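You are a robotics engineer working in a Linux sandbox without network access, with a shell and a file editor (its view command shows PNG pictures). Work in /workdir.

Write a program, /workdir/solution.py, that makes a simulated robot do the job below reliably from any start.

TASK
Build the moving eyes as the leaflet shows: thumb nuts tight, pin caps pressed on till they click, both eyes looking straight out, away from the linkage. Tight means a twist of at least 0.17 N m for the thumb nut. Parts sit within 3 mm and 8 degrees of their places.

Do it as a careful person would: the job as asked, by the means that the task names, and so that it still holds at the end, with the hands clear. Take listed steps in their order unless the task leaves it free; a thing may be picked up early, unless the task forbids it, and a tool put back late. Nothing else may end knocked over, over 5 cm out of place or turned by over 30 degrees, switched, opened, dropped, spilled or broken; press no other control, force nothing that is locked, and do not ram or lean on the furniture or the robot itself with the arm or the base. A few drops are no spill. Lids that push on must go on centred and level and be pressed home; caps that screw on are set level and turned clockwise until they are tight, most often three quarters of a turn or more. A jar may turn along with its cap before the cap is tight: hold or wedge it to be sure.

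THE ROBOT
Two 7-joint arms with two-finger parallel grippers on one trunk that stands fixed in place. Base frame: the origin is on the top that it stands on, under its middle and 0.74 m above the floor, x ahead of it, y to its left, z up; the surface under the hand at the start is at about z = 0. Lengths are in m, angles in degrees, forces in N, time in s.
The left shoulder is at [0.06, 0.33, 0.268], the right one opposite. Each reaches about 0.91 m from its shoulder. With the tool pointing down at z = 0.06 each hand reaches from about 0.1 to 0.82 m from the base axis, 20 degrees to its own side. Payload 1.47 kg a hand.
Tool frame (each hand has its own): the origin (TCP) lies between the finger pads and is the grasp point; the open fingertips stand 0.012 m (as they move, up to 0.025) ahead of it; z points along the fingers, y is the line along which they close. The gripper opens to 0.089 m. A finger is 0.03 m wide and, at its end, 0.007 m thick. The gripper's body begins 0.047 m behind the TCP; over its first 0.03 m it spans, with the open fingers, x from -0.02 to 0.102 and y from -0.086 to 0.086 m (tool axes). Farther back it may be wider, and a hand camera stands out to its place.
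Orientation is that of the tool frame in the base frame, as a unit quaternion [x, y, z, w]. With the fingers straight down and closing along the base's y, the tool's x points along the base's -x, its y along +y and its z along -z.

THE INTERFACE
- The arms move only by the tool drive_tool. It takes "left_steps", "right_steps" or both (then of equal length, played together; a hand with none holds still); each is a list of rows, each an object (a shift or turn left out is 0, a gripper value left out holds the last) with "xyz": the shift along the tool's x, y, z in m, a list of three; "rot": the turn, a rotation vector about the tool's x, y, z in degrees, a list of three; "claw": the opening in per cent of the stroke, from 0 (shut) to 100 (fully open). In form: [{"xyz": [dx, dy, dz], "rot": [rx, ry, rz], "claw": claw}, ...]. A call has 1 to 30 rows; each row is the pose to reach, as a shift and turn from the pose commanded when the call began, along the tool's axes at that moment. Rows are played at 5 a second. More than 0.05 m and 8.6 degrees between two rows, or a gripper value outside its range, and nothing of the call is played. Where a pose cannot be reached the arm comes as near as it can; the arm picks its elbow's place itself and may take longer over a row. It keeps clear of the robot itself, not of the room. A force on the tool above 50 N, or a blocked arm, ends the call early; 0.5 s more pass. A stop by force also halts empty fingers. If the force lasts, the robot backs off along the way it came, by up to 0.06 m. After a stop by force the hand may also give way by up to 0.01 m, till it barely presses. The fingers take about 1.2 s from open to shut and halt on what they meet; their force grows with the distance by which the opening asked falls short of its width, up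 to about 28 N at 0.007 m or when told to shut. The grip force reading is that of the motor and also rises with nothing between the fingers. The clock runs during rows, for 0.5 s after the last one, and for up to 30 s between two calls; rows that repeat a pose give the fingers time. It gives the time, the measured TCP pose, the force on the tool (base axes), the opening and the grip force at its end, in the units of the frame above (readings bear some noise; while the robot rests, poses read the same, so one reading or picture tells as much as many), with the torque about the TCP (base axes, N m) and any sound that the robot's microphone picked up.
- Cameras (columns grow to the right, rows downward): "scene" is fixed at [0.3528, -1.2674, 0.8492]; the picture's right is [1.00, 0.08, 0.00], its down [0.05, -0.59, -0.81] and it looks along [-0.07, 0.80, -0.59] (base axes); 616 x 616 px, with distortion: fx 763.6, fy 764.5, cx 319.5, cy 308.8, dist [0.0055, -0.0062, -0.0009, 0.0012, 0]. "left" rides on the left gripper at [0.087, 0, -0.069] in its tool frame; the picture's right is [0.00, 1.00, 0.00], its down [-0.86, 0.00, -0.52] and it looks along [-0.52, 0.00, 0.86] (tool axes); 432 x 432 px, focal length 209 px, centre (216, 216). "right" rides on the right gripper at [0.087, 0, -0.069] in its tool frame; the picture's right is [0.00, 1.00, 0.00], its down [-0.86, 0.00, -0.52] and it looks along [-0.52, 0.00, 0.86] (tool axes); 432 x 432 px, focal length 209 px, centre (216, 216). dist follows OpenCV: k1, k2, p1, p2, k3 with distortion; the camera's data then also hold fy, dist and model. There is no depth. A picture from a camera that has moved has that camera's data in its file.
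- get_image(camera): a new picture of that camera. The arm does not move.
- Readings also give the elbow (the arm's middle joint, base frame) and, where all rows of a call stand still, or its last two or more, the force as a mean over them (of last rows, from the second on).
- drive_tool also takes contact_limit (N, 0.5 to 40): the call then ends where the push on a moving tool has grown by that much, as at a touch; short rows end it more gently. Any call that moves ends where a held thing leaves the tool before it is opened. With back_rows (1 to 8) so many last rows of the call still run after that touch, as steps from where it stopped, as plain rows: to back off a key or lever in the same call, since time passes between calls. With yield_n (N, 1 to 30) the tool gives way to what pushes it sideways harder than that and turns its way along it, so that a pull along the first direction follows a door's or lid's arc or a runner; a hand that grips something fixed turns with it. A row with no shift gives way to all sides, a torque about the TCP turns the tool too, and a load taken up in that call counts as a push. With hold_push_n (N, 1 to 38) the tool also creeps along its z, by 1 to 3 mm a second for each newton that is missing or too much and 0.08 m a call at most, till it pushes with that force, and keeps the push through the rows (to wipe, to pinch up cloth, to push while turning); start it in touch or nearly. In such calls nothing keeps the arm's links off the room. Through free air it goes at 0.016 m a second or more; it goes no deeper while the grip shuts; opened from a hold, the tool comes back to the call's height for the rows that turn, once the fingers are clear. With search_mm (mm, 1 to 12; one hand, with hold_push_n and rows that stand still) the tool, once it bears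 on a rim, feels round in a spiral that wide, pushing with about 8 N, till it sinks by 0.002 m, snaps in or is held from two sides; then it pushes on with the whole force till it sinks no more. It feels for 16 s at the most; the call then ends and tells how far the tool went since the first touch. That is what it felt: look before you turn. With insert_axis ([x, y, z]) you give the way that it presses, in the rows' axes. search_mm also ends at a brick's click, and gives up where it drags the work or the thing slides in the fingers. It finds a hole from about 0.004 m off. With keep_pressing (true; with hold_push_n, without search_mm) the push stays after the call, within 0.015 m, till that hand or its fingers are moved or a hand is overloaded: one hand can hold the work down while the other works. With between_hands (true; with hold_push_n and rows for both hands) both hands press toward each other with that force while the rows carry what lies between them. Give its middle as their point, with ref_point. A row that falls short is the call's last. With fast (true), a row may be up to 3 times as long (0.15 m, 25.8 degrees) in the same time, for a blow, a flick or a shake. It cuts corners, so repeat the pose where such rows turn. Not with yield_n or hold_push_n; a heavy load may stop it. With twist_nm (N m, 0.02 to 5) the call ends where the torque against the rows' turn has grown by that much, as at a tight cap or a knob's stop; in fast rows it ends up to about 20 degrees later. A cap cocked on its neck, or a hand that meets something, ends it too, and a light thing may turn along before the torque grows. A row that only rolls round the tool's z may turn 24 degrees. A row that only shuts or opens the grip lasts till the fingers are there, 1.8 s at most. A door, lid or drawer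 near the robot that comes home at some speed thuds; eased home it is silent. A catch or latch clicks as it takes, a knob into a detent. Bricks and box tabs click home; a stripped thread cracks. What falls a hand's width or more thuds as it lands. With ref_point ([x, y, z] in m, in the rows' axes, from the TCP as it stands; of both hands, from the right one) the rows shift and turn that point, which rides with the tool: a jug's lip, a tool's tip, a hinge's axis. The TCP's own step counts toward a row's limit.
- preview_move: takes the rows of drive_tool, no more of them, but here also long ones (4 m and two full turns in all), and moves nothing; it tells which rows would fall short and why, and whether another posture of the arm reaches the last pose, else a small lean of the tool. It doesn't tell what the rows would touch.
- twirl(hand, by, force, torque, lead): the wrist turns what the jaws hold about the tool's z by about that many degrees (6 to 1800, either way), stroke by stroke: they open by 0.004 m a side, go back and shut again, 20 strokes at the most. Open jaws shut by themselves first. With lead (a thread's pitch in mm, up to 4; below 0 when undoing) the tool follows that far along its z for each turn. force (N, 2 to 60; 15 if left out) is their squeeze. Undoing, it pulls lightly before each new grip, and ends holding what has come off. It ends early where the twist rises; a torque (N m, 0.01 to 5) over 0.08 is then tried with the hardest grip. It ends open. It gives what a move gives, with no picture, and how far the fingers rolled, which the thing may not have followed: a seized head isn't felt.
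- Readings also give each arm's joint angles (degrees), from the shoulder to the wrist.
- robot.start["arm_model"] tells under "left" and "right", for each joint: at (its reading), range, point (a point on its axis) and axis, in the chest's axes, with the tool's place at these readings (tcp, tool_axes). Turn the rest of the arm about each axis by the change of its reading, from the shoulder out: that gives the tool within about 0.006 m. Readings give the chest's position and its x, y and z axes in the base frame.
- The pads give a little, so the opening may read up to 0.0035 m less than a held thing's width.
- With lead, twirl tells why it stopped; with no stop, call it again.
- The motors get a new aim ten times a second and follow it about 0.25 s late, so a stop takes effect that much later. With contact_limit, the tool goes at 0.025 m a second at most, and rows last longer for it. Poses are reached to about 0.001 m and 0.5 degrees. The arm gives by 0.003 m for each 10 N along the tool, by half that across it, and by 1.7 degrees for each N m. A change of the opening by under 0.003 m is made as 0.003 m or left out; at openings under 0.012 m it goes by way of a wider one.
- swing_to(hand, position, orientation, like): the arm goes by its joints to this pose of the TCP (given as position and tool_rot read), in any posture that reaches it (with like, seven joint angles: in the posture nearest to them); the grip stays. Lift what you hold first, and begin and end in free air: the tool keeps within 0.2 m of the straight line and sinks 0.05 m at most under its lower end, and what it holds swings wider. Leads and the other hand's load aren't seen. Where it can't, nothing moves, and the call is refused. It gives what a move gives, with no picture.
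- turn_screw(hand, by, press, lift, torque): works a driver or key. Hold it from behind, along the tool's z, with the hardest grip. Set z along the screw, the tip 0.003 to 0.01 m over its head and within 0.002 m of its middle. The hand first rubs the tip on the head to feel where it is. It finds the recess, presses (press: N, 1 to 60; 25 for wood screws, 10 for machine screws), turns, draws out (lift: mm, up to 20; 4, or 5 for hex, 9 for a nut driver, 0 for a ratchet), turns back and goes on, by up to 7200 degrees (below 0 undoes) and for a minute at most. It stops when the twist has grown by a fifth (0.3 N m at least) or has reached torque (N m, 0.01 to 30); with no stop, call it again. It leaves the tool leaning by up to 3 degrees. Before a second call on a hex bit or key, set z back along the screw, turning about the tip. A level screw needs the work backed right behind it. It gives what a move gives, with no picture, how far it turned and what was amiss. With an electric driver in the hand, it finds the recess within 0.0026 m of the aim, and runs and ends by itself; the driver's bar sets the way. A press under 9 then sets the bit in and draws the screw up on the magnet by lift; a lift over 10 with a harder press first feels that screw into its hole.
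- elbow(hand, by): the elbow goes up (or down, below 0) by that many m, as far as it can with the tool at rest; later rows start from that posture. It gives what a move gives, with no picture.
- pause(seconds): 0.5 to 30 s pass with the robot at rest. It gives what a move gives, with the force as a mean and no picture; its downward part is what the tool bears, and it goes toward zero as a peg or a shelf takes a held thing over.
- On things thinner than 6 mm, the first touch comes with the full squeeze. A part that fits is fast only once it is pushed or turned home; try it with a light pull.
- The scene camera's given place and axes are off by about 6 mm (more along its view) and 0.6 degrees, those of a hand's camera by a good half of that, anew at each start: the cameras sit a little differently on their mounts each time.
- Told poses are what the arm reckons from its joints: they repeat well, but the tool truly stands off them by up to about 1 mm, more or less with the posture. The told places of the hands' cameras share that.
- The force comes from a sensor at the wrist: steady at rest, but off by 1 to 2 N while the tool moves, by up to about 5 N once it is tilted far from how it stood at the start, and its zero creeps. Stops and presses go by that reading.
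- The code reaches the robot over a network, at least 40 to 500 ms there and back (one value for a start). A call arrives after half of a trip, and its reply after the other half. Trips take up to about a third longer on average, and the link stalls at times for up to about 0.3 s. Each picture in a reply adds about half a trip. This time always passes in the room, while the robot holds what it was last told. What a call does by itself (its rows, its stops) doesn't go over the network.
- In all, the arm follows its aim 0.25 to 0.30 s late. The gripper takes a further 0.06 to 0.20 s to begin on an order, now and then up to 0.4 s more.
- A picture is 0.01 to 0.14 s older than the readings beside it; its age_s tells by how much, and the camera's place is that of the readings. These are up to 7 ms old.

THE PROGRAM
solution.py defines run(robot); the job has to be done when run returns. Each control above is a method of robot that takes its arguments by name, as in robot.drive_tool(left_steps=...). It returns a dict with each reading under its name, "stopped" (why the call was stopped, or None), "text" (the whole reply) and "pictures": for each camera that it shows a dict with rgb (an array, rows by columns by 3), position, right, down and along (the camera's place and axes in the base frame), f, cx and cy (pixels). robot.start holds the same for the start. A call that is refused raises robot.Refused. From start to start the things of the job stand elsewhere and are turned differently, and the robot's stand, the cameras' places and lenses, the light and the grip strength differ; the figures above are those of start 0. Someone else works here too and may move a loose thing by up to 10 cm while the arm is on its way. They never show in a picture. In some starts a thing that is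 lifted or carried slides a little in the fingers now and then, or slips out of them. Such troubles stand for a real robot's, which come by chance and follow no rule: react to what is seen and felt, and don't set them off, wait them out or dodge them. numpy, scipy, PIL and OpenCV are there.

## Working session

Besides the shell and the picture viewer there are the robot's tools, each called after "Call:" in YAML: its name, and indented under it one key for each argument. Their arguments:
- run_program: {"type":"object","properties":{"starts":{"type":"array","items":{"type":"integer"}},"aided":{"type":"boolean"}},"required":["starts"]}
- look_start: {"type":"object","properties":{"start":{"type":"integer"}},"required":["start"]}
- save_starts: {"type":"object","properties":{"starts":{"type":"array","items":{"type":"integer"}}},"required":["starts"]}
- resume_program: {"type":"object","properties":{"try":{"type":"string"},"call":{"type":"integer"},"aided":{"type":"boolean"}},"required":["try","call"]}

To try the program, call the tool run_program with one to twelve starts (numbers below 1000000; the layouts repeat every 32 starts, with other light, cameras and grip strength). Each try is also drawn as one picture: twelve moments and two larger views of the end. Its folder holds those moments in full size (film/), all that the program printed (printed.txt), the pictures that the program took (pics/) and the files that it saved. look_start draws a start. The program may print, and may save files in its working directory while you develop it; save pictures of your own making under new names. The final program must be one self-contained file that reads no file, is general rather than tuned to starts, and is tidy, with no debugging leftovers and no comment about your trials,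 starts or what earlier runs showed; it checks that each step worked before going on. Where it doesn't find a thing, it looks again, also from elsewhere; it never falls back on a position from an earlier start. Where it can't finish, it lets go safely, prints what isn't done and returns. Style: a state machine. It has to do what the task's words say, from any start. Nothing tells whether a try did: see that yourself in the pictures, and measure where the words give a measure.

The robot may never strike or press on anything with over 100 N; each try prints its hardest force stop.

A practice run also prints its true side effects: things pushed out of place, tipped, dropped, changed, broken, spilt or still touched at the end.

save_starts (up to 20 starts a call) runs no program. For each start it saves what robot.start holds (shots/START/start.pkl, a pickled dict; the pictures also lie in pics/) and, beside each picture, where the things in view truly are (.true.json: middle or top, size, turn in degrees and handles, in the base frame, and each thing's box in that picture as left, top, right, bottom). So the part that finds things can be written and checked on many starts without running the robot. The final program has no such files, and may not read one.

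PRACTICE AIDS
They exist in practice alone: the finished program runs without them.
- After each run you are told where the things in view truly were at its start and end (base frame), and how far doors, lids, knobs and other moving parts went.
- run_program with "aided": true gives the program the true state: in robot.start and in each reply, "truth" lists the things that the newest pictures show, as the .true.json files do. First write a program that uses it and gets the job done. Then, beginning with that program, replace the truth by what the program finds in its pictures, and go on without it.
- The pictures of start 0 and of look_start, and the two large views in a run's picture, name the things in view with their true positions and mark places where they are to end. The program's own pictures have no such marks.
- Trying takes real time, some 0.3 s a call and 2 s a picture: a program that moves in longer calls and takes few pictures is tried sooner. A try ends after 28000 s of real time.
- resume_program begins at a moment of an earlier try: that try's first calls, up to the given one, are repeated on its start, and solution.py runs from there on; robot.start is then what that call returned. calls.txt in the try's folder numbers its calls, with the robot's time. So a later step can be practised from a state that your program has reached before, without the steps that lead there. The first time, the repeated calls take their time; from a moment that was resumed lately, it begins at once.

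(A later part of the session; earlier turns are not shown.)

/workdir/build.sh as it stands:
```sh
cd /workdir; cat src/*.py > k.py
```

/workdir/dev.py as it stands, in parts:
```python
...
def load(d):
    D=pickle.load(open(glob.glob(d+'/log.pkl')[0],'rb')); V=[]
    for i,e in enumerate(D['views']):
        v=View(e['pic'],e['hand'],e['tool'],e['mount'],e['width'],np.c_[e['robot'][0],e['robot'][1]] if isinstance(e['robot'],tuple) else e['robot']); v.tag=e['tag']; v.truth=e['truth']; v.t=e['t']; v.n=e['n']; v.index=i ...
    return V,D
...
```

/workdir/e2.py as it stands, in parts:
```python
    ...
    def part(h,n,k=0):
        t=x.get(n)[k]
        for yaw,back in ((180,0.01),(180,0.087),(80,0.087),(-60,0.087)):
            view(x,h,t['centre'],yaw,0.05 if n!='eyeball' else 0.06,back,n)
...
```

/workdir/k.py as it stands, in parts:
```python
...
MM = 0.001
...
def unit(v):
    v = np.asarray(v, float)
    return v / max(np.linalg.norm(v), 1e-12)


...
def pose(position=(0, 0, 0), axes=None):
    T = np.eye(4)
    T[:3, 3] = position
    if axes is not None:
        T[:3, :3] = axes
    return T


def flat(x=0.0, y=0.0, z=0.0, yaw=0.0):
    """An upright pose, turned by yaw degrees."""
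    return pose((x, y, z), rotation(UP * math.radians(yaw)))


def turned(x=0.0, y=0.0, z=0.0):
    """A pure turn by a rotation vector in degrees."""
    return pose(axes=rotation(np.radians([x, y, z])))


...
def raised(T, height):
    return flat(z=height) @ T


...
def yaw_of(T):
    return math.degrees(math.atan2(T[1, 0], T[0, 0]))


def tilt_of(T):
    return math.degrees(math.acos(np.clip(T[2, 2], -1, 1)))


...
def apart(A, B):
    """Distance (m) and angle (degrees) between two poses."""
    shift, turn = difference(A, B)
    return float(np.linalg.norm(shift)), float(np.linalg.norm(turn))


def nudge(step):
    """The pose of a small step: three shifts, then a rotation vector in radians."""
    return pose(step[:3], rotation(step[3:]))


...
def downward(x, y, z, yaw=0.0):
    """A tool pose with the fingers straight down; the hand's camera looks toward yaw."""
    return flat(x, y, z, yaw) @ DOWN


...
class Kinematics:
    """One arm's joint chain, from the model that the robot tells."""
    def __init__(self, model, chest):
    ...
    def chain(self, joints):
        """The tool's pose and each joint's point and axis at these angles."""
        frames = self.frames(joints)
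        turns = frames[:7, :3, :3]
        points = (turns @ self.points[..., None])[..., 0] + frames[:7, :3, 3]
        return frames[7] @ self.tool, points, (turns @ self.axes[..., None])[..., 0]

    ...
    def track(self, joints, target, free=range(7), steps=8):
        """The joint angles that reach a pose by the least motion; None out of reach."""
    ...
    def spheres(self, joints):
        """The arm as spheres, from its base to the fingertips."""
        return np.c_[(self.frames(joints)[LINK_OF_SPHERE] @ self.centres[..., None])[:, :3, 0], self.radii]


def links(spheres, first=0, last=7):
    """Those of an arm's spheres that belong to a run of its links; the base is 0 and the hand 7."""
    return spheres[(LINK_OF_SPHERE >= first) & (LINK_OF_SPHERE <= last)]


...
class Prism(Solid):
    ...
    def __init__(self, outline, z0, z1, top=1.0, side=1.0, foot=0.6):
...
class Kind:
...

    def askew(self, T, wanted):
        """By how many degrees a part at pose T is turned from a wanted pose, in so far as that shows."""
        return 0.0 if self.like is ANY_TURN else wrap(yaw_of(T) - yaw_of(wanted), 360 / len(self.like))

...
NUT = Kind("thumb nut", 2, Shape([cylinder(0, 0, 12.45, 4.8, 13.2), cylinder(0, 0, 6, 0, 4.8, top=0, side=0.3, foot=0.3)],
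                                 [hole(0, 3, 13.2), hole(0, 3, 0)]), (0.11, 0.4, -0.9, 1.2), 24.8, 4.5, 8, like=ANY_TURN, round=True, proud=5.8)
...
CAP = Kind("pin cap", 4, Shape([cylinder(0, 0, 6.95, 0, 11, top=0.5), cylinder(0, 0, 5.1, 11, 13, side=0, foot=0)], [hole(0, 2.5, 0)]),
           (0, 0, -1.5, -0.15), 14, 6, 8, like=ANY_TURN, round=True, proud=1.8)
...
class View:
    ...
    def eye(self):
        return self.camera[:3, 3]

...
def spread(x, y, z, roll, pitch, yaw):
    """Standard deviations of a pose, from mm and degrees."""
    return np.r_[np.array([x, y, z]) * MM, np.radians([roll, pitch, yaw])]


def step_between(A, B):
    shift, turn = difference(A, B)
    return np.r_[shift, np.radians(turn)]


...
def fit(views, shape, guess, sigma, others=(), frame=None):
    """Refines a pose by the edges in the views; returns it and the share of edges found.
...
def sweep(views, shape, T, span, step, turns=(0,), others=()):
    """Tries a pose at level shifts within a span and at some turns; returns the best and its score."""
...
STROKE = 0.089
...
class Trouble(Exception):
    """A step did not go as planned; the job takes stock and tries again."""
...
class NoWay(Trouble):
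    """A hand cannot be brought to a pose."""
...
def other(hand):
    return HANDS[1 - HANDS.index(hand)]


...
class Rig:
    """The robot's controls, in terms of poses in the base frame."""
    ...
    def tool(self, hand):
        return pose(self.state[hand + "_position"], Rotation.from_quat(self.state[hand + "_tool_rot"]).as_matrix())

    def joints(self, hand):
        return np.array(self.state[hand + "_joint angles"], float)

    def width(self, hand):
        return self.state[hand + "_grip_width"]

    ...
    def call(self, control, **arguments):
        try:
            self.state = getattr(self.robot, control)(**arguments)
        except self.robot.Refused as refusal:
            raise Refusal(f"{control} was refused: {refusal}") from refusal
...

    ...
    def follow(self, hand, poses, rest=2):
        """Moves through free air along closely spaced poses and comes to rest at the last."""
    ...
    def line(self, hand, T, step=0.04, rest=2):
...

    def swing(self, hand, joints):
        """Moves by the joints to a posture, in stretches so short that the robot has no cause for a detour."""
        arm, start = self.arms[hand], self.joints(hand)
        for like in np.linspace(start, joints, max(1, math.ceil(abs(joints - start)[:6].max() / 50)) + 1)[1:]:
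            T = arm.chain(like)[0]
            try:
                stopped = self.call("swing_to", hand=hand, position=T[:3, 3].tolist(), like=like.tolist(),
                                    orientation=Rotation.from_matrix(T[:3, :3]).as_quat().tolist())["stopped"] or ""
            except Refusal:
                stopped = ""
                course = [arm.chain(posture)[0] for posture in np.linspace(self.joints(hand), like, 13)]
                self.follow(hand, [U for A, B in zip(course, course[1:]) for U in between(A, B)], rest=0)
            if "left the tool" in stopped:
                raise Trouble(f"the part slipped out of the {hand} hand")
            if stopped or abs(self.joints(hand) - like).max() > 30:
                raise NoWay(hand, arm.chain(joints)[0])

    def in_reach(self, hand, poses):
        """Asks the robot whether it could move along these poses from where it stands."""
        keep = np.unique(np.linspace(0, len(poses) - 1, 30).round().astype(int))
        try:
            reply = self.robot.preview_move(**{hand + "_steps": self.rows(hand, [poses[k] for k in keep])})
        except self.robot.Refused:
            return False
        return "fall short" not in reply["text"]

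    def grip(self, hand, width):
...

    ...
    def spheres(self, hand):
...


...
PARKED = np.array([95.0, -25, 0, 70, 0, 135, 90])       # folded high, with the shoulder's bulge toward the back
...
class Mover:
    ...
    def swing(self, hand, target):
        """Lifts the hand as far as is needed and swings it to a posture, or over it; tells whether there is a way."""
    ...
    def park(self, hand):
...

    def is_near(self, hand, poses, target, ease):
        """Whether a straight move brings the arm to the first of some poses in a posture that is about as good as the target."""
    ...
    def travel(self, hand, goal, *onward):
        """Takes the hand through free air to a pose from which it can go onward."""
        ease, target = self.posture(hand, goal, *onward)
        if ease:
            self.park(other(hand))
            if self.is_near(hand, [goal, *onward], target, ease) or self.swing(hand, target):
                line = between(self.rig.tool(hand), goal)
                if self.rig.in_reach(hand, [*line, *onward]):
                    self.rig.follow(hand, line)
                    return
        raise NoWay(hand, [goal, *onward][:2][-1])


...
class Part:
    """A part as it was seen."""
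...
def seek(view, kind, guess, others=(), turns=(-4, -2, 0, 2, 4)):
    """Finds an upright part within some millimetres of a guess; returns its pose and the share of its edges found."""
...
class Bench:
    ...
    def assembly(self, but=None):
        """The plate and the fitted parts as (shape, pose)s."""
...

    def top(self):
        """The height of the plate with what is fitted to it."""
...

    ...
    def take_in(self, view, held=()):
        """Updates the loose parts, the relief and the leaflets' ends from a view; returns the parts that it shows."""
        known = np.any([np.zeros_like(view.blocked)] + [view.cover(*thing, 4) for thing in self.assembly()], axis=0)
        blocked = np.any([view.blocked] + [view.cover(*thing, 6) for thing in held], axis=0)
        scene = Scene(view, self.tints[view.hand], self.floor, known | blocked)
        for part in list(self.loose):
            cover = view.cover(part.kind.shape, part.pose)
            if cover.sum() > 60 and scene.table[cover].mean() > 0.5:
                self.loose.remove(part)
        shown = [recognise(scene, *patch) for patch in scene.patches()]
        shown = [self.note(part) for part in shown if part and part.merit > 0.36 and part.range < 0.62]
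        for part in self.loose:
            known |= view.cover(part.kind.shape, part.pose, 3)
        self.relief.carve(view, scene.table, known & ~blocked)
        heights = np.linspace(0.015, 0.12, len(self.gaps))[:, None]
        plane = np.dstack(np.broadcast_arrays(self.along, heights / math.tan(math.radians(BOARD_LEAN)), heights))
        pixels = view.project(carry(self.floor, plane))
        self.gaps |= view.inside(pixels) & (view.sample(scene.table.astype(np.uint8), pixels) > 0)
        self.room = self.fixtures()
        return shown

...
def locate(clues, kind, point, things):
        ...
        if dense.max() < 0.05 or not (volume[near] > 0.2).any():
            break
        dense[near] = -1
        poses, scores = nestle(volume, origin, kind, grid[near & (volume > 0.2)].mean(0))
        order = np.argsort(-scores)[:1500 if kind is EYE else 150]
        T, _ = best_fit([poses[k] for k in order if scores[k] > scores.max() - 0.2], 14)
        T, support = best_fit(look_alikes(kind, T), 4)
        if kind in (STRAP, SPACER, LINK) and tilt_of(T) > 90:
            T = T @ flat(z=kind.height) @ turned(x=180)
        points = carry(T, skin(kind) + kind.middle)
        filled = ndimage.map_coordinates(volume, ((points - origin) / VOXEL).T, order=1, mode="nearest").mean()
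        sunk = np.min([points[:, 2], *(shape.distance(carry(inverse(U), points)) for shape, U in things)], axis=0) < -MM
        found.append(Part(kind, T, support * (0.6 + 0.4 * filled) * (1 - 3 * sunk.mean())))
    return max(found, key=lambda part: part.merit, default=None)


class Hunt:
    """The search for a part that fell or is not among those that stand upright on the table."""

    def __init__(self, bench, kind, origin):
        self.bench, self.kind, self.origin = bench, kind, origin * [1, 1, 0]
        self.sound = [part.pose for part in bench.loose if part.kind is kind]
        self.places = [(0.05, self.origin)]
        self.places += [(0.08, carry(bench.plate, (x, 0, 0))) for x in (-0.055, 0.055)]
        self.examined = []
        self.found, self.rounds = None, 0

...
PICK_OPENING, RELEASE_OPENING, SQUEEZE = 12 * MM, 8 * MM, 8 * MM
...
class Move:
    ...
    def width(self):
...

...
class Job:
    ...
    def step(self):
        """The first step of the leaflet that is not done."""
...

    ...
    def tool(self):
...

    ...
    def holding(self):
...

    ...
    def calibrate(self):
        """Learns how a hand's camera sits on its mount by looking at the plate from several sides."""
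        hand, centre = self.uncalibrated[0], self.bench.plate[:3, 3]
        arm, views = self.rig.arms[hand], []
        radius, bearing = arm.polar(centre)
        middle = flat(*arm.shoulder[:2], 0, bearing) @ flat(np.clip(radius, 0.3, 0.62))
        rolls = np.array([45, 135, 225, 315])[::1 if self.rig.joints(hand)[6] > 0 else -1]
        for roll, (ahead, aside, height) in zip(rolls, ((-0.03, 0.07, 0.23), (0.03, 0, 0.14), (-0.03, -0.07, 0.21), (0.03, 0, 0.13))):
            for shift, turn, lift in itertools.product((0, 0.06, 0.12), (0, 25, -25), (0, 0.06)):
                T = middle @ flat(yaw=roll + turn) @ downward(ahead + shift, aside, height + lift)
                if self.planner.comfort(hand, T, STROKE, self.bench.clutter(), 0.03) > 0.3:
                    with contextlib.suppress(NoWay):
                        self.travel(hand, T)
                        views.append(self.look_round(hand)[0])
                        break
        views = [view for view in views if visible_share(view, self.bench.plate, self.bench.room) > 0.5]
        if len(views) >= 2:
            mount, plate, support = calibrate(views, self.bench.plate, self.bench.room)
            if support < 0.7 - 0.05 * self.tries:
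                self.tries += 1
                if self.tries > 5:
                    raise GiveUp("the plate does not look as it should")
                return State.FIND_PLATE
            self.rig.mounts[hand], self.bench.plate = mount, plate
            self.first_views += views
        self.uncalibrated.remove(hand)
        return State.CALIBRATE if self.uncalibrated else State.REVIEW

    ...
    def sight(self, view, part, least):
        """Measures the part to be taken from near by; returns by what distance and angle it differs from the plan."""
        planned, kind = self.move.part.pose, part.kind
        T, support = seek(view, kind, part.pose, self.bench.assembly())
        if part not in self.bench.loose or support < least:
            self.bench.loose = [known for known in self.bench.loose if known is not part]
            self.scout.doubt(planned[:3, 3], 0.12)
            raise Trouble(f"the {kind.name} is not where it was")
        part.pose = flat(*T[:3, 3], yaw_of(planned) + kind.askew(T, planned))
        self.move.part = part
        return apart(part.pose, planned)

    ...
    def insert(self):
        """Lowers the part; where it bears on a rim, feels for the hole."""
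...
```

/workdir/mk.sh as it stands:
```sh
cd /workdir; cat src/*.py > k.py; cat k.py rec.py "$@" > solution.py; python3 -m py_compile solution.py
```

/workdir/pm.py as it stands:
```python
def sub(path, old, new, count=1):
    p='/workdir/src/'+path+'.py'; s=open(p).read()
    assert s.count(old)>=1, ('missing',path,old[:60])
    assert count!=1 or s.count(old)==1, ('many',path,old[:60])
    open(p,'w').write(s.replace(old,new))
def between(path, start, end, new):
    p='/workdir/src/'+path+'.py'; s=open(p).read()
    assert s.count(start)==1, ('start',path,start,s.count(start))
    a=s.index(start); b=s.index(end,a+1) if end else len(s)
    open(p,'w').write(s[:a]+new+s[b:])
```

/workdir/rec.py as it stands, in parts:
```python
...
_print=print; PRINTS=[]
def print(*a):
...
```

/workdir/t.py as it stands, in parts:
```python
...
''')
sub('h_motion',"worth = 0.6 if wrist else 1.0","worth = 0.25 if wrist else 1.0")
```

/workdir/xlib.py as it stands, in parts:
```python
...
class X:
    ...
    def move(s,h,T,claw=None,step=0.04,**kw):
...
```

```bash
cd /workdir && head -8 runs/032_start48/printed.txt; grep -c REF runs/032_start48/printed.txt; python3 - <<'EOF'
import pickle
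D=pickle.load(open('/workdir/runs/031_start48/log.pkl','rb'))
for c in D['calls']:
    if c[0] in (357,358,359): print(c[0],c[3]['text'][:900]); print(c[3]['left_joint angles'],c[3]['left_position'])
EOF
```

```text
ok [  12.    18.7    0.   115.3    0.    46.  -153.7] -> [  10.9   18.8    1.2  115.1   -0.6   46.2 -153.2] [ 568.7 -222.1   99.8] None 10.8
ok [  29.9   19.   -29.4  124.5  -39.5   24.  -120.9] -> [  26.6   18.4  -26.   124.4  -41.9   24.5 -119. ] [ 612.9 -358.5  105.8] None 12.6
ok [ 49.8  19.1 -60.8 133.7 -78.    2.1 -89.1] -> [ 47.2  18.  -57.9 133.4 -79.    3.4 -89. ] [ 584.3 -395.6  115.5] None 14.4
ok [  69.7   19.2  -92.2  142.9 -116.5  -19.8  -57.3] -> [  70.1   18.7  -92.3  143.  -117.2  -19.1  -56.8] [ 455.5 -400.7   95.3] None 16.1
ok [ 49.8  19.1 -60.8 133.7 -78.    2.1 -89.1] -> [ 47.4  18.1 -58.2 133.5 -79.5   3.1 -88.3] [ 584.3 -395.6  115.5] None 17.8
ok [ 59.8  19.2 -76.5 138.3 -97.2  -8.8 -73.2] -> [ 59.5  18.4 -75.9 138.3 -97.7  -8.  -72.8] [ 532.3 -398.8  106.6] None 19.2
ok [ 49.8  19.1 -60.8 133.7 -78.    2.1 -89.1] -> [ 47.5  17.9 -58.1 133.5 -78.5   3.4 -89.3] [ 584.3 -395.6  115.5] None 20.6
ok [ 54.8  19.1 -68.6 136.  -87.6  -3.4 -81.1] -> [ 52.8  17.5 -66.2 135.9 -89.5  -1.5 -79.9] [ 561.6 -397.6  111.8] None 21.7
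0
357 t: 721.9
left_position: [0.0441, 0.1431, 0.6057]
left_tool_rot: [0.999, -0.044, 0.0, -0.001]
left_ft_force: [-1.3, -0.4, -0.6]
left_torque: [0.07, -0.2, -0.01]
left_grip_width: 0.0412
left_gripper_force: 0.1
left_joint angles: [93.0, -24.9, 0.8, 70.0, 0.5, 135.0, 88.9]
left_elbow: [0.0631, 0.4059, 0.556]
right_position: [0.6127, -0.3582, 0.106]
right_tool_rot: [0.177, 0.947, -0.166, 0.211]
right_ft_force: [-0.5, 0.2, -0.6]
right_torque: [-0.03, -0.08, 0.02]
right_grip_width: 0.0249
right_gripper_force: 26.8
right_joint angles: [27.8, 18.6, -27.2, 124.3, -40.9, 24.5, -120.1]
right_elbow: [0.193, -0.287, 0.531]
chest position: [0.0002, 0.0, 0.268]
chest axes: [[1.0, 0.0, 0.0], [0.0, 1.0, 0.0], [0.0, 0.0, 1.0]]
[93.0, -24.9, 0.8, 70.0, 0.5, 135.0, 88.9] [0.0441, 0.1431, 0.6057]
358 t: 723.6
left_position: [0.0441, 0.1431, 0.6057]
left_tool_rot: [0.999, -0.044, 0.0, 0.0]
left_ft_force: [-1.1, -0.5, -0.8]
left_torque: [0.09, -0.17, -0.01]
left_grip_width: 0.0412
left_gripper_force: 0.1
left_joint angles: [93.0, -24.9, 0.8, 70.0, 0.5, 135.0, 88.9]
left_elbow: [0.0631, 0.4059, 0.556]
right_position: [0.5836, -0.3962, 0.1149]
right_tool_rot: [0.143, 0.928, -0.144, 0.313]
right_ft_force: [-0.9, 0.3, 0.0]
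right_torque: [-0.03, -0.1, 0.02]
right_grip_width: 0.0249
right_gripper_force: 26.4
right_joint angles: [47.3, 18.0, -58.3, 133.4, -80.6, 3.0, -87.5]
right_elbow: [0.1721, -0.2741, 0.5381]
chest position: [0.0002, 0.0, 0.268]
chest axes: [[1.0, 0.0, 0.0], [0.0, 1.0, 0.0], [0.0, 0.0, 1.0]]
[93.0, -24.9, 0.8, 70.0, 0.5, 135.0, 88.9] [0.0441, 0.1431, 0.6057]
359 t: 727.1
left_position: [0.0441, 0.1432, 0.6057]
left_tool_rot: [0.999, -0.044, 0.0, 0.0]
left_ft_force: [-1.3, -0.7, -0.7]
left_torque: [0.12, -0.19, -0.02]
left_grip_width: 0.0412
left_gripper_force: 0.1
left_joint angles: [93.0, -25.0, 0.8, 70.0, 0.5, 135.0, 88.9]
left_elbow: [0.0631, 0.4059, 0.556]
right_position: [0.4548, -0.3992, 0.095]
right_tool_rot: [0.156, 0.959, -0.051, 0.229]
right_ft_force: [-0.1, 0.2, -0.3]
right_torque: [-0.01, -0.03, 0.0]
right_grip_width: 0.0249
right_gripper_force: 26.1
right_joint angles: [48.5, -13.6, -67.3, 155.1, -79.9, 13.1, -106.2]
right_elbow: [0.064, -0.3989, 0.5582]
right joints allow a turn about the tool's z of: [290.0, -70.0]
chest position: [0.0002, 0.0, 0.268]
chest axes: [[1.0, 0.0, 0.0], [0.0, 1.0, 0.0], [0.0, 0.0, 1.0]]
[93.0, -25.0, 0.8, 70.0, 0.5, 135.0, 88.9] [0.0441, 0.1432, 0.6057]
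```

```bash
cd /workdir && cat > e13.py <<'EOF'

def run(robot):
    rig=Rig(robot); arm=rig.arms['right']; 
    np.set_printoptions(precision=1,suppress=True,linewidth=200)
    def go(like,hand='right'):
        like=np.array(like,float); T=rig.arms[hand].chain(like)[0]
        try:
            r=rig.call("swing_to", hand=hand, position=T[:3, 3].tolist(), like=like.tolist(), orientation=Rotation.from_matrix(T[:3, :3]).as_quat().tolist())
            _print('ok',like,T[:3,3]*1000); return True
        except Refusal as e:
            _print('REF',like,T[:3,3]*1000,str(e)[:400]); return False
    rig.swing('left',PARKED)
    A=np.array([12,10,0,110,0,60,-153.7])
    rig.swing('right',A)
    yaw=yaw_of(rig.tool('right'))+180
    rig.line('right',downward(0.52,-0.25,0.1,yaw)); rig.grip('right',0.045)
    rig.line('right',downward(0.52,-0.25,0.0295,yaw)); rig.grip('right',0.017); _print(rig.width('right'))
    rig.line('right',downward(0.52,-0.25,0.105,yaw))
    go([12,18.7,0,115.3,0,46,-153.7]); go([29.9,19,-29.4,124.5,-39.5,24,-120.9]); go([49.8,19.1,-60.8,133.7,-78,2.1,-89.1])
    S=np.array([49.8,19.1,-60.8,133.7,-78,2.1,-89.1]); d=S-np.array([29.9,19,-29.4,124.5,-39.5,24,-120.9])
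    for f in (1,0.5,0.25,1.5,2):
        if go(S+f*d): go(S)
    go(S-0.5*d)
    for f in (0.5,1,1.5,2):
        if go(S+f*d): go(S-0.5*d)
EOF
sh mk.sh e13.py
```

```text
(no output)
```

Call:
run_program:
  starts: [48]
  aided: true

```text
start 48: the program ran to its end; ended at 37 s after 25 calls; force stops 0; side effects: me nut0 is still touched; picture: runs/033_start48/film.png
truly, at the start (base frame, m): eye drive plate middle [0.272, -0.274, 0.024], turned -134.0 degrees; white spacer middle [0.099, 0.108, 0.009], turned -140.0 degrees; blue eye lever middle [0.274, -0.081, 0.013], turned 19.0 degrees; eyeball middle [0.169, -0.009, 0.017], turned 13.0 degrees; white spacer middle [0.28, 0.129, 0.009], turned -92.0 degrees; blue eye lever middle [0.249, 0.176, 0.013], turned 29.0 degrees; eyeball middle [0.231, 0.037, 0.017], turned 126.0 degrees; gear motor middle [0.372, -0.45, 0.017], turned -153.0 degrees; motor strap middle [0.621, -0.252, 0.004], turned -134.0 degrees; orange crank wheel middle [0.443, -0.106, 0.014], turned 7.0 degrees; red tie bar middle [0.17, -0.137, 0.012], turned 120.0 degrees; green link middle [0.359, -0.023, 0.004], turned -133.0 degrees; thumb nut middle [0.52, -0.25, 0.007], turned 94.0 degrees; thumb nut middle [0.34, -0.134, 0.007], turned -2.0 degrees; pin cap middle [0.217, -0.047, 0.007], turned 104.0 degrees; pin cap middle [0.36, 0.208, 0.007], turned -145.0 degrees
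truly, at the end (base frame, m): eye drive plate middle [0.272, -0.274, 0.024], turned -134.0 degrees; white spacer middle [0.099, 0.108, 0.009], turned -140.0 degrees; blue eye lever middle [0.274, -0.081, 0.013], turned 19.0 degrees; eyeball middle [0.169, -0.009, 0.017], turned 13.0 degrees; white spacer middle [0.28, 0.129, 0.009], turned -92.0 degrees; blue eye lever middle [0.249, 0.176, 0.013], turned 29.0 degrees; eyeball middle [0.231, 0.037, 0.017], turned 126.0 degrees; gear motor middle [0.372, -0.45, 0.017], turned -153.0 degrees; motor strap middle [0.621, -0.252, 0.004], turned -134.0 degrees; orange crank wheel middle [0.443, -0.106, 0.014], turned 7.0 degrees; red tie bar middle [0.17, -0.137, 0.012], turned 120.0 degrees; green link middle [0.359, -0.023, 0.004], turned -133.0 degrees; thumb nut middle [0.621, -0.394, 0.098], turned 81.0 degrees; thumb nut middle [0.34, -0.134, 0.007], turned -2.0 degrees; pin cap middle [0.217, -0.047, 0.007], turned 104.0 degrees; pin cap middle [0.36, 0.208, 0.007], turned -145.0 degrees
0.0244
ok [  12.    18.7    0.   115.3    0.    46.  -153.7] [ 568.7 -222.1   99.8]
ok [  29.9   19.   -29.4  124.5  -39.5   24.  -120.9] [ 612.9 -358.5  105.8]
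ok [ 49.8  19.1 -60.8 133.7 -78.    2.1 -89.1] [ 584.3 -395.6  115.5]
REF [  69.7   19.2  -92.2  142.9 -116.5  -19.8  -57.3] [ 455.5 -400.7   95.3] swing_to was refused: it found no way there; nothing moved
ok [ 59.8  19.2 -76.5 138.3 -97.2  -8.8 -73.2] [ 532.3 -398.8  106.6]
ok [ 49.8  19.1 -60.8 133.7 -78.    2.1 -89.1] [ 584.3 -395.6  115.5]
ok [ 54.8  19.1 -68.6 136.  -87.6  -3.4 -81.1] [ 561.6 -397.6  111.8]
ok [ 49.8  19.1 -60.8 133.7 -78.    2.1 -89.1] [ 584.3 -395.6  115.5]
REF [  79.6   19.3 -107.9  147.5 -135.8  -30.7  -41.4] [ 358.7 -403.1   90.1] swing_to was refused: it found no way there; nothing moved
REF [  89.6   19.3 -123.6  152.1 -155.   -41.7  -25.5] [ 250.3 -406.2   98. ] swing_to was refused: it found no way there; nothing moved
ok [  39.8   19.1  -45.1  129.1  -58.8   13.  -105. ] [ 610.3 -385.3  115.5]
ok [ 59.8  19.2 -76.5 138.3 -97.2  -8.8 -73.2] [ 532.3 -398.8  106.6]
ok [  39.8   19.1  -45.1  129.1  -58.8   13.  -105. ] [ 610.3 -385.3  115.5]
REF [  69.7   19.2  -92.2  142.9 -116.5  -19.8  -57.3] [ 455.5 -400.7   95.3] swing_to was refused: it found no way there; nothing moved
REF [  79.6   19.3 -107.9  147.5 -135.8  -30.7  -41.4] [ 358.7 -403.1   90.1] swing_to was refused: it found no way there; nothing moved
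REF [  89.6   19.3 -123.6  152.1 -155.   -41.7  -25.5] [ 250.3 -406.2   98. ] swing_to was refused: it found no way there; nothing moved
```

```bash
cd /workdir && python3 - <<'EOF'
s=open('e13.py').read()
s=s[:s.index('    for f in (1,0.5')]+'''    for f in (1,1.5,2):
        for h in (0.01,0.02,0.04,0.07,0.11):
            L=arm.track(S+f*d,raised(arm.chain(S+f*d)[0],h))
            if go(L): go(S); break
        for r in (-90,-45,45,90,135):
            if go(S+f*d+np.eye(7)[6]*r): go(S)
'''
s=s.replace("str(e)[:400]","str(e)[22:40]")
open('e13.py','w').write(s)
EOF
sh mk.sh e13.py
```

```text
(no output)
```

Call:
run_program:
  starts: [48]
  aided: true

```text
start 48: the program ran to its end; ended at 32 s after 42 calls; force stops 0; side effects: me nut0 is still touched; picture: runs/034_start48/film.png
truly, at the start (base frame, m): eye drive plate middle [0.272, -0.274, 0.024], turned -134.0 degrees; white spacer middle [0.099, 0.108, 0.009], turned -140.0 degrees; blue eye lever middle [0.274, -0.081, 0.013], turned 19.0 degrees; eyeball middle [0.169, -0.009, 0.017], turned 13.0 degrees; white spacer middle [0.28, 0.129, 0.009], turned -92.0 degrees; blue eye lever middle [0.249, 0.176, 0.013], turned 29.0 degrees; eyeball middle [0.231, 0.037, 0.017], turned 126.0 degrees; gear motor middle [0.372, -0.45, 0.017], turned -153.0 degrees; motor strap middle [0.621, -0.252, 0.004], turned -134.0 degrees; orange crank wheel middle [0.443, -0.106, 0.014], turned 7.0 degrees; red tie bar middle [0.17, -0.137, 0.012], turned 120.0 degrees; green link middle [0.359, -0.023, 0.004], turned -133.0 degrees; thumb nut middle [0.52, -0.25, 0.007], turned 94.0 degrees; thumb nut middle [0.34, -0.134, 0.007], turned -2.0 degrees; pin cap middle [0.217,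 -0.047, 0.007], turned 104.0 degrees; pin cap middle [0.36, 0.208, 0.007], turned -145.0 degrees
truly, at the end (base frame, m): eye drive plate middle [0.272, -0.274, 0.024], turned -134.0 degrees; white spacer middle [0.099, 0.108, 0.009], turned -140.0 degrees; blue eye lever middle [0.274, -0.081, 0.013], turned 19.0 degrees; eyeball middle [0.169, -0.009, 0.017], turned 13.0 degrees; white spacer middle [0.28, 0.129, 0.009], turned -92.0 degrees; blue eye lever middle [0.249, 0.176, 0.013], turned 29.0 degrees; eyeball middle [0.231, 0.037, 0.017], turned 126.0 degrees; gear motor middle [0.372, -0.45, 0.017], turned -153.0 degrees; motor strap middle [0.621, -0.252, 0.004], turned -134.0 degrees; orange crank wheel middle [0.443, -0.106, 0.014], turned 7.0 degrees; red tie bar middle [0.17, -0.137, 0.012], turned 120.0 degrees; green link middle [0.359, -0.023, 0.004], turned -133.0 degrees; thumb nut middle [0.596, -0.404, 0.098], turned 83.0 degrees; thumb nut middle [0.34, -0.134, 0.007], turned -2.0 degrees; pin cap middle [0.217, -0.047, 0.007], turned 104.0 degrees; pin cap middle [0.36, 0.208, 0.007], turned -145.0 degrees
3.3  131.3 -128.4  -44.6  -41.6] [ 455.5 -400.7  205.3] it found no way th
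REF [  69.7   19.2  -92.2  142.9 -116.5  -19.8 -147.3] [ 455.5 -400.7   95.3] it found no way th
REF [  69.7   19.2  -92.2  142.9 -116.5  -19.8 -102.3] [ 455.5 -400.7   95.3] it found no way th
REF [  69.7   19.2  -92.2  142.9 -116.5  -19.8  -12.3] [ 455.5 -400.7   95.3] it found no way th
REF [  69.7   19.2  -92.2  142.9 -116.5  -19.8   32.7] [ 455.5 -400.7   95.3] it found no way th
REF [  69.7   19.2  -92.2  142.9 -116.5  -19.8   77.7] [ 455.5 -400.7   95.3] it found no way th
REF [  82.2   21.  -111.   146.9 -135.9  -33.3  -41. ] [ 358.9 -402.9  100.5] it found no way th
REF [  83.8   22.6 -113.3  146.2 -136.3  -35.6  -40.5] [ 358.7 -403.1  110.1] it found no way th
REF [  86.9   25.2 -117.6  144.7 -137.5  -39.9  -39.2] [ 358.8 -402.9  130.4] it found no way th
REF [  90.2   27.8 -122.4  141.7 -140.3  -45.6  -36.3] [ 358.7 -403.1  160.1] it found no way th
REF [  92.1   30.8 -126.9  137.3 -142.6  -53.1  -34. ] [ 358.7 -403.1  200.1] it found no way th
REF [  79.6   19.3 -107.9  147.5 -135.8  -30.7 -131.4] [ 358.7 -403.2   90.1] it found no way th
REF [  79.6   19.3 -107.9  147.5 -135.8  -30.7  -86.4] [ 358.7 -403.2   90.1] it found no way th
REF [  79.6   19.3 -107.9  147.5 -135.8  -30.7    3.6] [ 358.8 -403.1   90.1] it found no way th
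REF [  79.6   19.3 -107.9  147.5 -135.8  -30.7   48.6] [ 358.8 -403.2   90.1] it found no way th
REF [  79.6   19.3 -107.9  147.5 -135.8  -30.7   93.6] [ 358.8 -403.2   90.1] it found no way th
REF [  91.1   21.2 -125.9  151.6 -154.5  -44.1  -26.4] [ 250.6 -405.9  108.1] it found no way th
REF [  92.1   22.9 -127.7  151.  -154.4  -46.5  -27. ] [ 250.3 -406.2  118. ] it found no way th
REF [  93.8   25.9 -131.   149.7 -154.3  -51.   -27.8] [ 250.4 -406.2  138.1] it found no way th
REF [  95.3   29.4 -134.6  147.  -155.   -57.3  -28.2] [ 250.3 -406.2  168. ] it found no way th
REF [  96.5   32.6 -138.6  142.7 -156.5  -64.9  -28.1] [ 250.3 -406.2  208. ] it found no way th
REF [  89.6   19.3 -123.6  152.1 -155.   -41.7 -115.5] [ 250.3 -406.3   98. ] it found no way th
REF [  89.6   19.3 -123.6  152.1 -155.   -41.7  -70.5] [ 250.3 -406.2   98. ] it found no way th
REF [  89.6   19.3 -123.6  152.1 -155.   -41.7   19.5] [ 250.4 -406.2   98. ] it found no way th
REF [  89.6   19.3 -123.6  152.1 -155.   -41.7   64.5] [ 250.4 -406.3   98. ] it found no way th
REF [  89.6   19.3 -123.6  152.1 -155.   -41.7  109.5] [ 250.4 -406.3   98. ] it found no way th
```

```bash
cd /workdir && cat > d64.py <<'EOF'
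from dev import *
D=pickle.load(open('runs/031_start48/log.pkl','rb')); st=D['start']
chest = pose(st["chest position"], np.array(st["chest axes"]).T)
arm=Kinematics(st['arm_model']['right'],chest)
np.set_printoptions(precision=1,suppress=True,linewidth=200)
S=np.array([49.8,19.1,-60.8,133.7,-78,2.1,-89.1]); d=S-np.array([29.9,19,-29.4,124.5,-39.5,24,-120.9])
def show(tag,a,b):
    a=np.array(a,float);b=np.array(b,float)
    Ts=[arm.chain(a+(b-a)*s)[0] for s in np.linspace(0,1,9)]
    up=np.array([T[2,:3] for T in Ts])
    line=[np.linalg.norm(np.cross(T[:3,3]-Ts[0][:3,3],unit(Ts[-1][:3,3]-Ts[0][:3,3])))*1000 for T in Ts]
    print(tag,'tilt',np.array([180-tilt_of(T) for T in Ts])[::2],'upchange %.0f'%np.degrees(np.arccos(up[0]@up[-1])),'turn %.0f dist %.0f'%(apart(Ts[0],Ts[-1])[1],apart(Ts[0],Ts[-1])[0]*1000),'off %.0f'%max(line),'slerp %.0f'%apart(Ts[4],Ts[0]@nudge(step_between(Ts[0],Ts[-1])/2))[1],'dq',abs(b-a).max().round(), 'z', np.array([T[2,3]*1000 for T in Ts])[::2])
show('ok ',S-2*d,S-d);show('ok ',S-d,S);show('ok ',S,S+.5*d);show('ok ',S-.5*d,S+.5*d)
show('REF',S,S+d);show('REF',S-.5*d,S+d);show('REF',S,S+1.5*d)
def nxt(a,b): return 2*np.array(b)-np.array(a)
for tag,a,b in (('REF',[8.8,18.4,-27.8,123,-38.5,24.1,-12.1],[33.9,18,-54.5,130.9,-77.3,2.1,7]),('REF',[12.4,16.8,-35.8,126.1,-37.7,23.6,107],[44.6,20.1,-67.7,134.1,-76.5,-1.3,56.8]),('REF',[3.5,18.9,-33,122.8,-37.2,25,105.5],[30.6,18.8,-61.2,131.9,-76.5,2.8,52.4]),('ok ',[14.1,12.8,-36.3,133.3,-38.5,21.8,-44.5],[45.7,18.3,-70.1,140.2,-77.4,-2.7,-6.2])):
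    show('ok ',a,b); show(tag,b,nxt(a,b))
show('ok ',[77.2,23.9,-104,147,-116.3,-27.2,32.1],[108.7,29.4,-137.8,153.9,-155.2,-51.8,70.4])
EOF
python3 d64.py; ls runs/034_start48 runs/034_start48/film | head -30
```

```text
ok  tilt [ 0.1  9.5 17.9 25.2 31.2] upchange 31 turn 32 dist 142 off 9 slerp 4 dq 38.0 z [ 98.2  93.4  94.6  99.6 105.8]
ok  tilt [31.2 35.7 38.8 40.4 40.4] upchange 11 turn 13 dist 48 off 15 slerp 3 dq 38.0 z [105.8 111.6 115.5 116.8 115.5]
ok  tilt [40.4 39.8 39.  37.7 36.2] upchange 6 turn 6 dist 53 off 1 slerp 1 dq 19.0 z [115.5 113.9 111.8 109.3 106.6]
ok  tilt [38.8 40.4 40.4 39.  36.2] upchange 7 turn 9 dist 80 off 6 slerp 3 dq 38.0 z [115.5 116.8 115.5 111.8 106.6]
REF tilt [40.4 39.  36.2 32.3 27.3] upchange 15 turn 15 dist 130 off 1 slerp 3 dq 38.0 z [115.5 111.8 106.6 100.7  95.3]
REF tilt [38.8 40.6 39.  34.4 27.3] upchange 15 turn 16 dist 157 off 8 slerp 7 dq 58.0 z [115.5 116.5 111.8 103.6  95.3]
REF tilt [40.4 37.7 32.3 24.5 14.9] upchange 27 turn 27 dist 227 off 6 slerp 6 dq 58.0 z [115.5 109.3 100.7  93.1  90.1]
ok  tilt [31.4 36.1 39.3 41.  41.1] upchange 10 turn 28 dist 62 off 13 slerp 3 dq 39.0 z [118.7 125.3 129.3 130.1 127.5]
REF tilt [41.1 39.8 37.  33.1 28. ] upchange 13 turn 27 dist 138 off 13 slerp 3 dq 39.0 z [127.5 122.1 114.6 106.2  98.4]
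ok  tilt [31.8 36.5 39.7 41.3 41.3] upchange 41 turn 96 dist 86 off 14 slerp 1 dq 50.0 z [122.5 126.6 129.3 130.  128.6]
REF tilt [41.3 39.8 36.9 32.8 27.7] upchange 39 turn 92 dist 152 off 16 slerp 1 dq 50.0 z [128.6 125.5 121.8 118.3 116.3]
ok  tilt [32.4 37.2 40.5 42.2 42.2] upchange 44 turn 96 dist 65 off 13 slerp 1 dq 53.0 z [123.5 130.2 134.2 134.9 132.1]
REF tilt [42.2 40.8 38.  33.8 28.6] upchange 42 turn 94 dist 144 off 13 slerp 2 dq 53.0 z [132.1 126.3 118.5 109.7 101.3]
ok  tilt [28.1 32.3 35.1 36.5 36.4] upchange 13 turn 17 dist 60 off 10 slerp 4 dq 39.0 z [102.9 102.4 101.8 100.7  99.1]
ok  tilt [36.4 35.  32.3 28.6 23.9] upchange 16 turn 17 dist 136 off 12 slerp 3 dq 39.0 z [99.1 97.5 96.4 96.8 99.2]
ok  tilt [24.1 18.7 12.8  6.4  0.3] upchange 24 turn 26 dist 190 off 11 slerp 3 dq 39.0 z [100.  105.  113.  124.  137.8]
runs/034_start48:
calls.txt
film
film.png
pics
printed.txt
solution.py

runs/034_start48/film:
00_0s.png
01_6s.png
02_6s.png
03_11s.png
04_11s.png
05_17s.png
06_17s.png
07_22s.png
08_22s.png
09_28s.png
10_28s.png
11_32s.png
```

```bash
cd /workdir && python3 - <<'EOF'
from pm import *
between('g_rig','    def swing(self, hand, joints):','    def in_reach','''    def swing(self, hand, joints):
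        """Moves by the joints to a posture, in stretches so short that the robot has no cause for a detour or a refusal."""
        arm, start = self.arms[hand], self.joints(hand)
        stops = list(np.linspace(start, joints, max(1, math.ceil(abs(joints - start)[:6].max() / 50)) + 1))
        while len(stops) > 1:
            like, T = stops[1], arm.chain(stops[1])[0]
            try:
                stopped = self.call("swing_to", hand=hand, position=T[:3, 3].tolist(), like=like.tolist(),
                                    orientation=Rotation.from_matrix(T[:3, :3]).as_quat().tolist())["stopped"] or ""
            except Refusal:
                if abs(like - stops[0]).max() > 10:
                    stops.insert(1, (stops[0] + like) / 2)
                    continue
                stopped = ""
                self.line(hand, T, rest=0)
            if "left the tool" in stopped:
                raise Trouble(f"the part slipped out of the {hand} hand")
            if stopped or np.linalg.norm(links(self.spheres(hand) - arm.spheres(like), first=3), axis=1).max() > 0.09:
                raise NoWay(hand, T)
            del stops[0]

''')
sub('h_motion','''        if ease:
            self.park(other(hand))
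            if self.is_near(hand, [goal, *onward], target, ease) or self.swing(hand, target):
                line = between(self.rig.tool(hand), goal)
                if self.rig.in_reach(hand, [*line, *onward]):
                    self.rig.follow(hand, line)
                    return
''','''        with contextlib.suppress(NoWay):
            if ease:
                self.park(other(hand))
            if ease and (self.is_near(hand, [goal, *onward], target, ease) or self.swing(hand, target)):
                line = between(self.rig.tool(hand), goal)
                if self.rig.in_reach(hand, [*line, *onward]):
                    self.rig.follow(hand, line)
                    return
''')
sub('k_bench','''scene.table[cover].mean() > 0.5:''','''scene.table[cover].mean() > 0.5 and seek(view, part.kind, part.pose)[1] < 0.55:''')
sub('d_models','''    def askew(self, T, wanted):''','''    def upended(self, T):
        """The pose of a part that stands on its head where it would stand upright at pose T."""
        return T @ flat(z=self.height) @ turned(x=180)

    def askew(self, T, wanted):''')
sub('ka_stray','T = T @ flat(z=kind.height) @ turned(x=180)','T = kind.upended(T)')
sub('m_job','''        part.pose = flat(*T[:3, 3], yaw_of(planned) + kind.askew(T, planned))
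''','''        if kind in (NUT, CAP):
            guess, _ = sweep([view], kind.shape, kind.upended(T), 6 * MM, MM)
            upended = Part(kind, *fit([view], kind.shape, guess, spread(2, 2, 0.01, 0.01, 0.01, 0.01), self.bench.assembly()))
            if upended.merit > support + 0.03:
                self.bench.loose.remove(part)
                self.missing = Hunt(self.bench, kind, T[:3, 3], upended)
                raise Trouble(f"the {kind.name} stands on its head")
        part.pose = flat(*T[:3, 3], yaw_of(planned) + kind.askew(T, planned))
''')
sub('ka_stray','def __init__(self, bench, kind, origin):','def __init__(self, bench, kind, origin, found=None):')
sub('ka_stray','self.found, self.rounds = None, 0','self.found, self.rounds = found, 0')
EOF
sh build.sh; cat drop.py
```

```text
# ---- drop hook
import random as _random
_follow=Rig.follow; _dropped=set(); _rng=[None]
def _dropping(self,hand,poses,rest=2):
    j=JOB[0]
    if _rng[0] is None: _rng[0]=_random.Random(int(self.robot.start['left_position'][0]*1e4)+SEED)
    rng=_rng[0]
    if TAG[0].endswith('carry') and j.in_hand is not None and hand==j.hand and j.step.name not in _dropped and len(poses)>4:
        _dropped.add(j.step.name)
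        if rng.random()<DROP:
            k=rng.randint(3,min(len(poses),19)); part=poses[:k]; w=j.move.width
            if rng.random()<TIP:
                _follow(self,hand,part); T=self.tool(hand); U=raised(T,0.02)@turned(y=rng.choice([35,50]))
                if j.planner.comfort(hand,U,w,j.bench.clutter(),0.01)>0:
                    try: _follow(self,hand,between(T,U))
                    except NoWay: pass
                self.grip(hand,w+0.015); _follow(self,hand,between(self.tool(hand),T))
            else:
                rows=self.rows(hand,part+part[-1:]*2)
                for r in rows[max(k-4,0):]: r['claw']=100*(w+0.015)/STROKE
                self.drive(hand,rows)
            self.grip(hand,w-SQUEEZE)
            raise Trouble('DROPPED')
    return _follow(self,hand,poses,rest)
Rig.follow=_dropping
DROP,TIP,SEED=0.5,0.6,0
```

```bash
cd /workdir && cat > drop.py <<'EOF'

# ---- drop hook
import random as _random
_call=Rig.call; _plan={}; _rng=[None]
def _dropping(self,control,**a):
    out=_call(self,control,**a); j=JOB[0]
    if _rng[0] is None: _rng[0]=_random.Random(int(self.robot.start['left_position'][0]*1e4)+SEED)
    rng=_rng[0]
    if TAG[0].split(':')[-1] in ('carry','aim') and j.in_hand is not None and j.holding():
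        name=j.step.name
        if name not in _plan: _plan[name]=rng.randint(1,5) if rng.random()<DROP*(0.5 if j.step.kind is CAP else 1) else -1
        _plan[name]-=1
        if _plan[name]==0:
            hand=j.hand; w=j.move.width; T=self.tool(hand); low=(T@j.in_hand)[2,3]<j.bench.top()+0.02
            v=np.array([rng.uniform(-1,1),rng.uniform(-1,1),0])*(0.002 if low else 0.008); r=np.array([rng.uniform(-1,1),rng.uniform(-1,1),0])*(1 if low else 5)
            rows=[dict(xyz=(v*k).tolist(),rot=(r*k).tolist(),**({'claw':100*(w+0.006)/STROKE} if k>1 else {})) for k in (1,2,3,4)]
            _call(self,'drive_tool',**{hand+'_steps':rows+rows[-1:]*2})
            _call(self,'drive_tool',**{hand+'_steps':self.rows(hand,between(self.tool(hand),T))})
            _call(self,'drive_tool',**{hand+'_steps':[{'claw':max(0,100*(w-SQUEEZE)/STROKE)}]})
            raise Trouble('DROPPED')
    return out
Rig.call=_dropping
DROP,SEED=0.35,0
EOF
sh mk.sh drop.py
```

```text
(no output)
```

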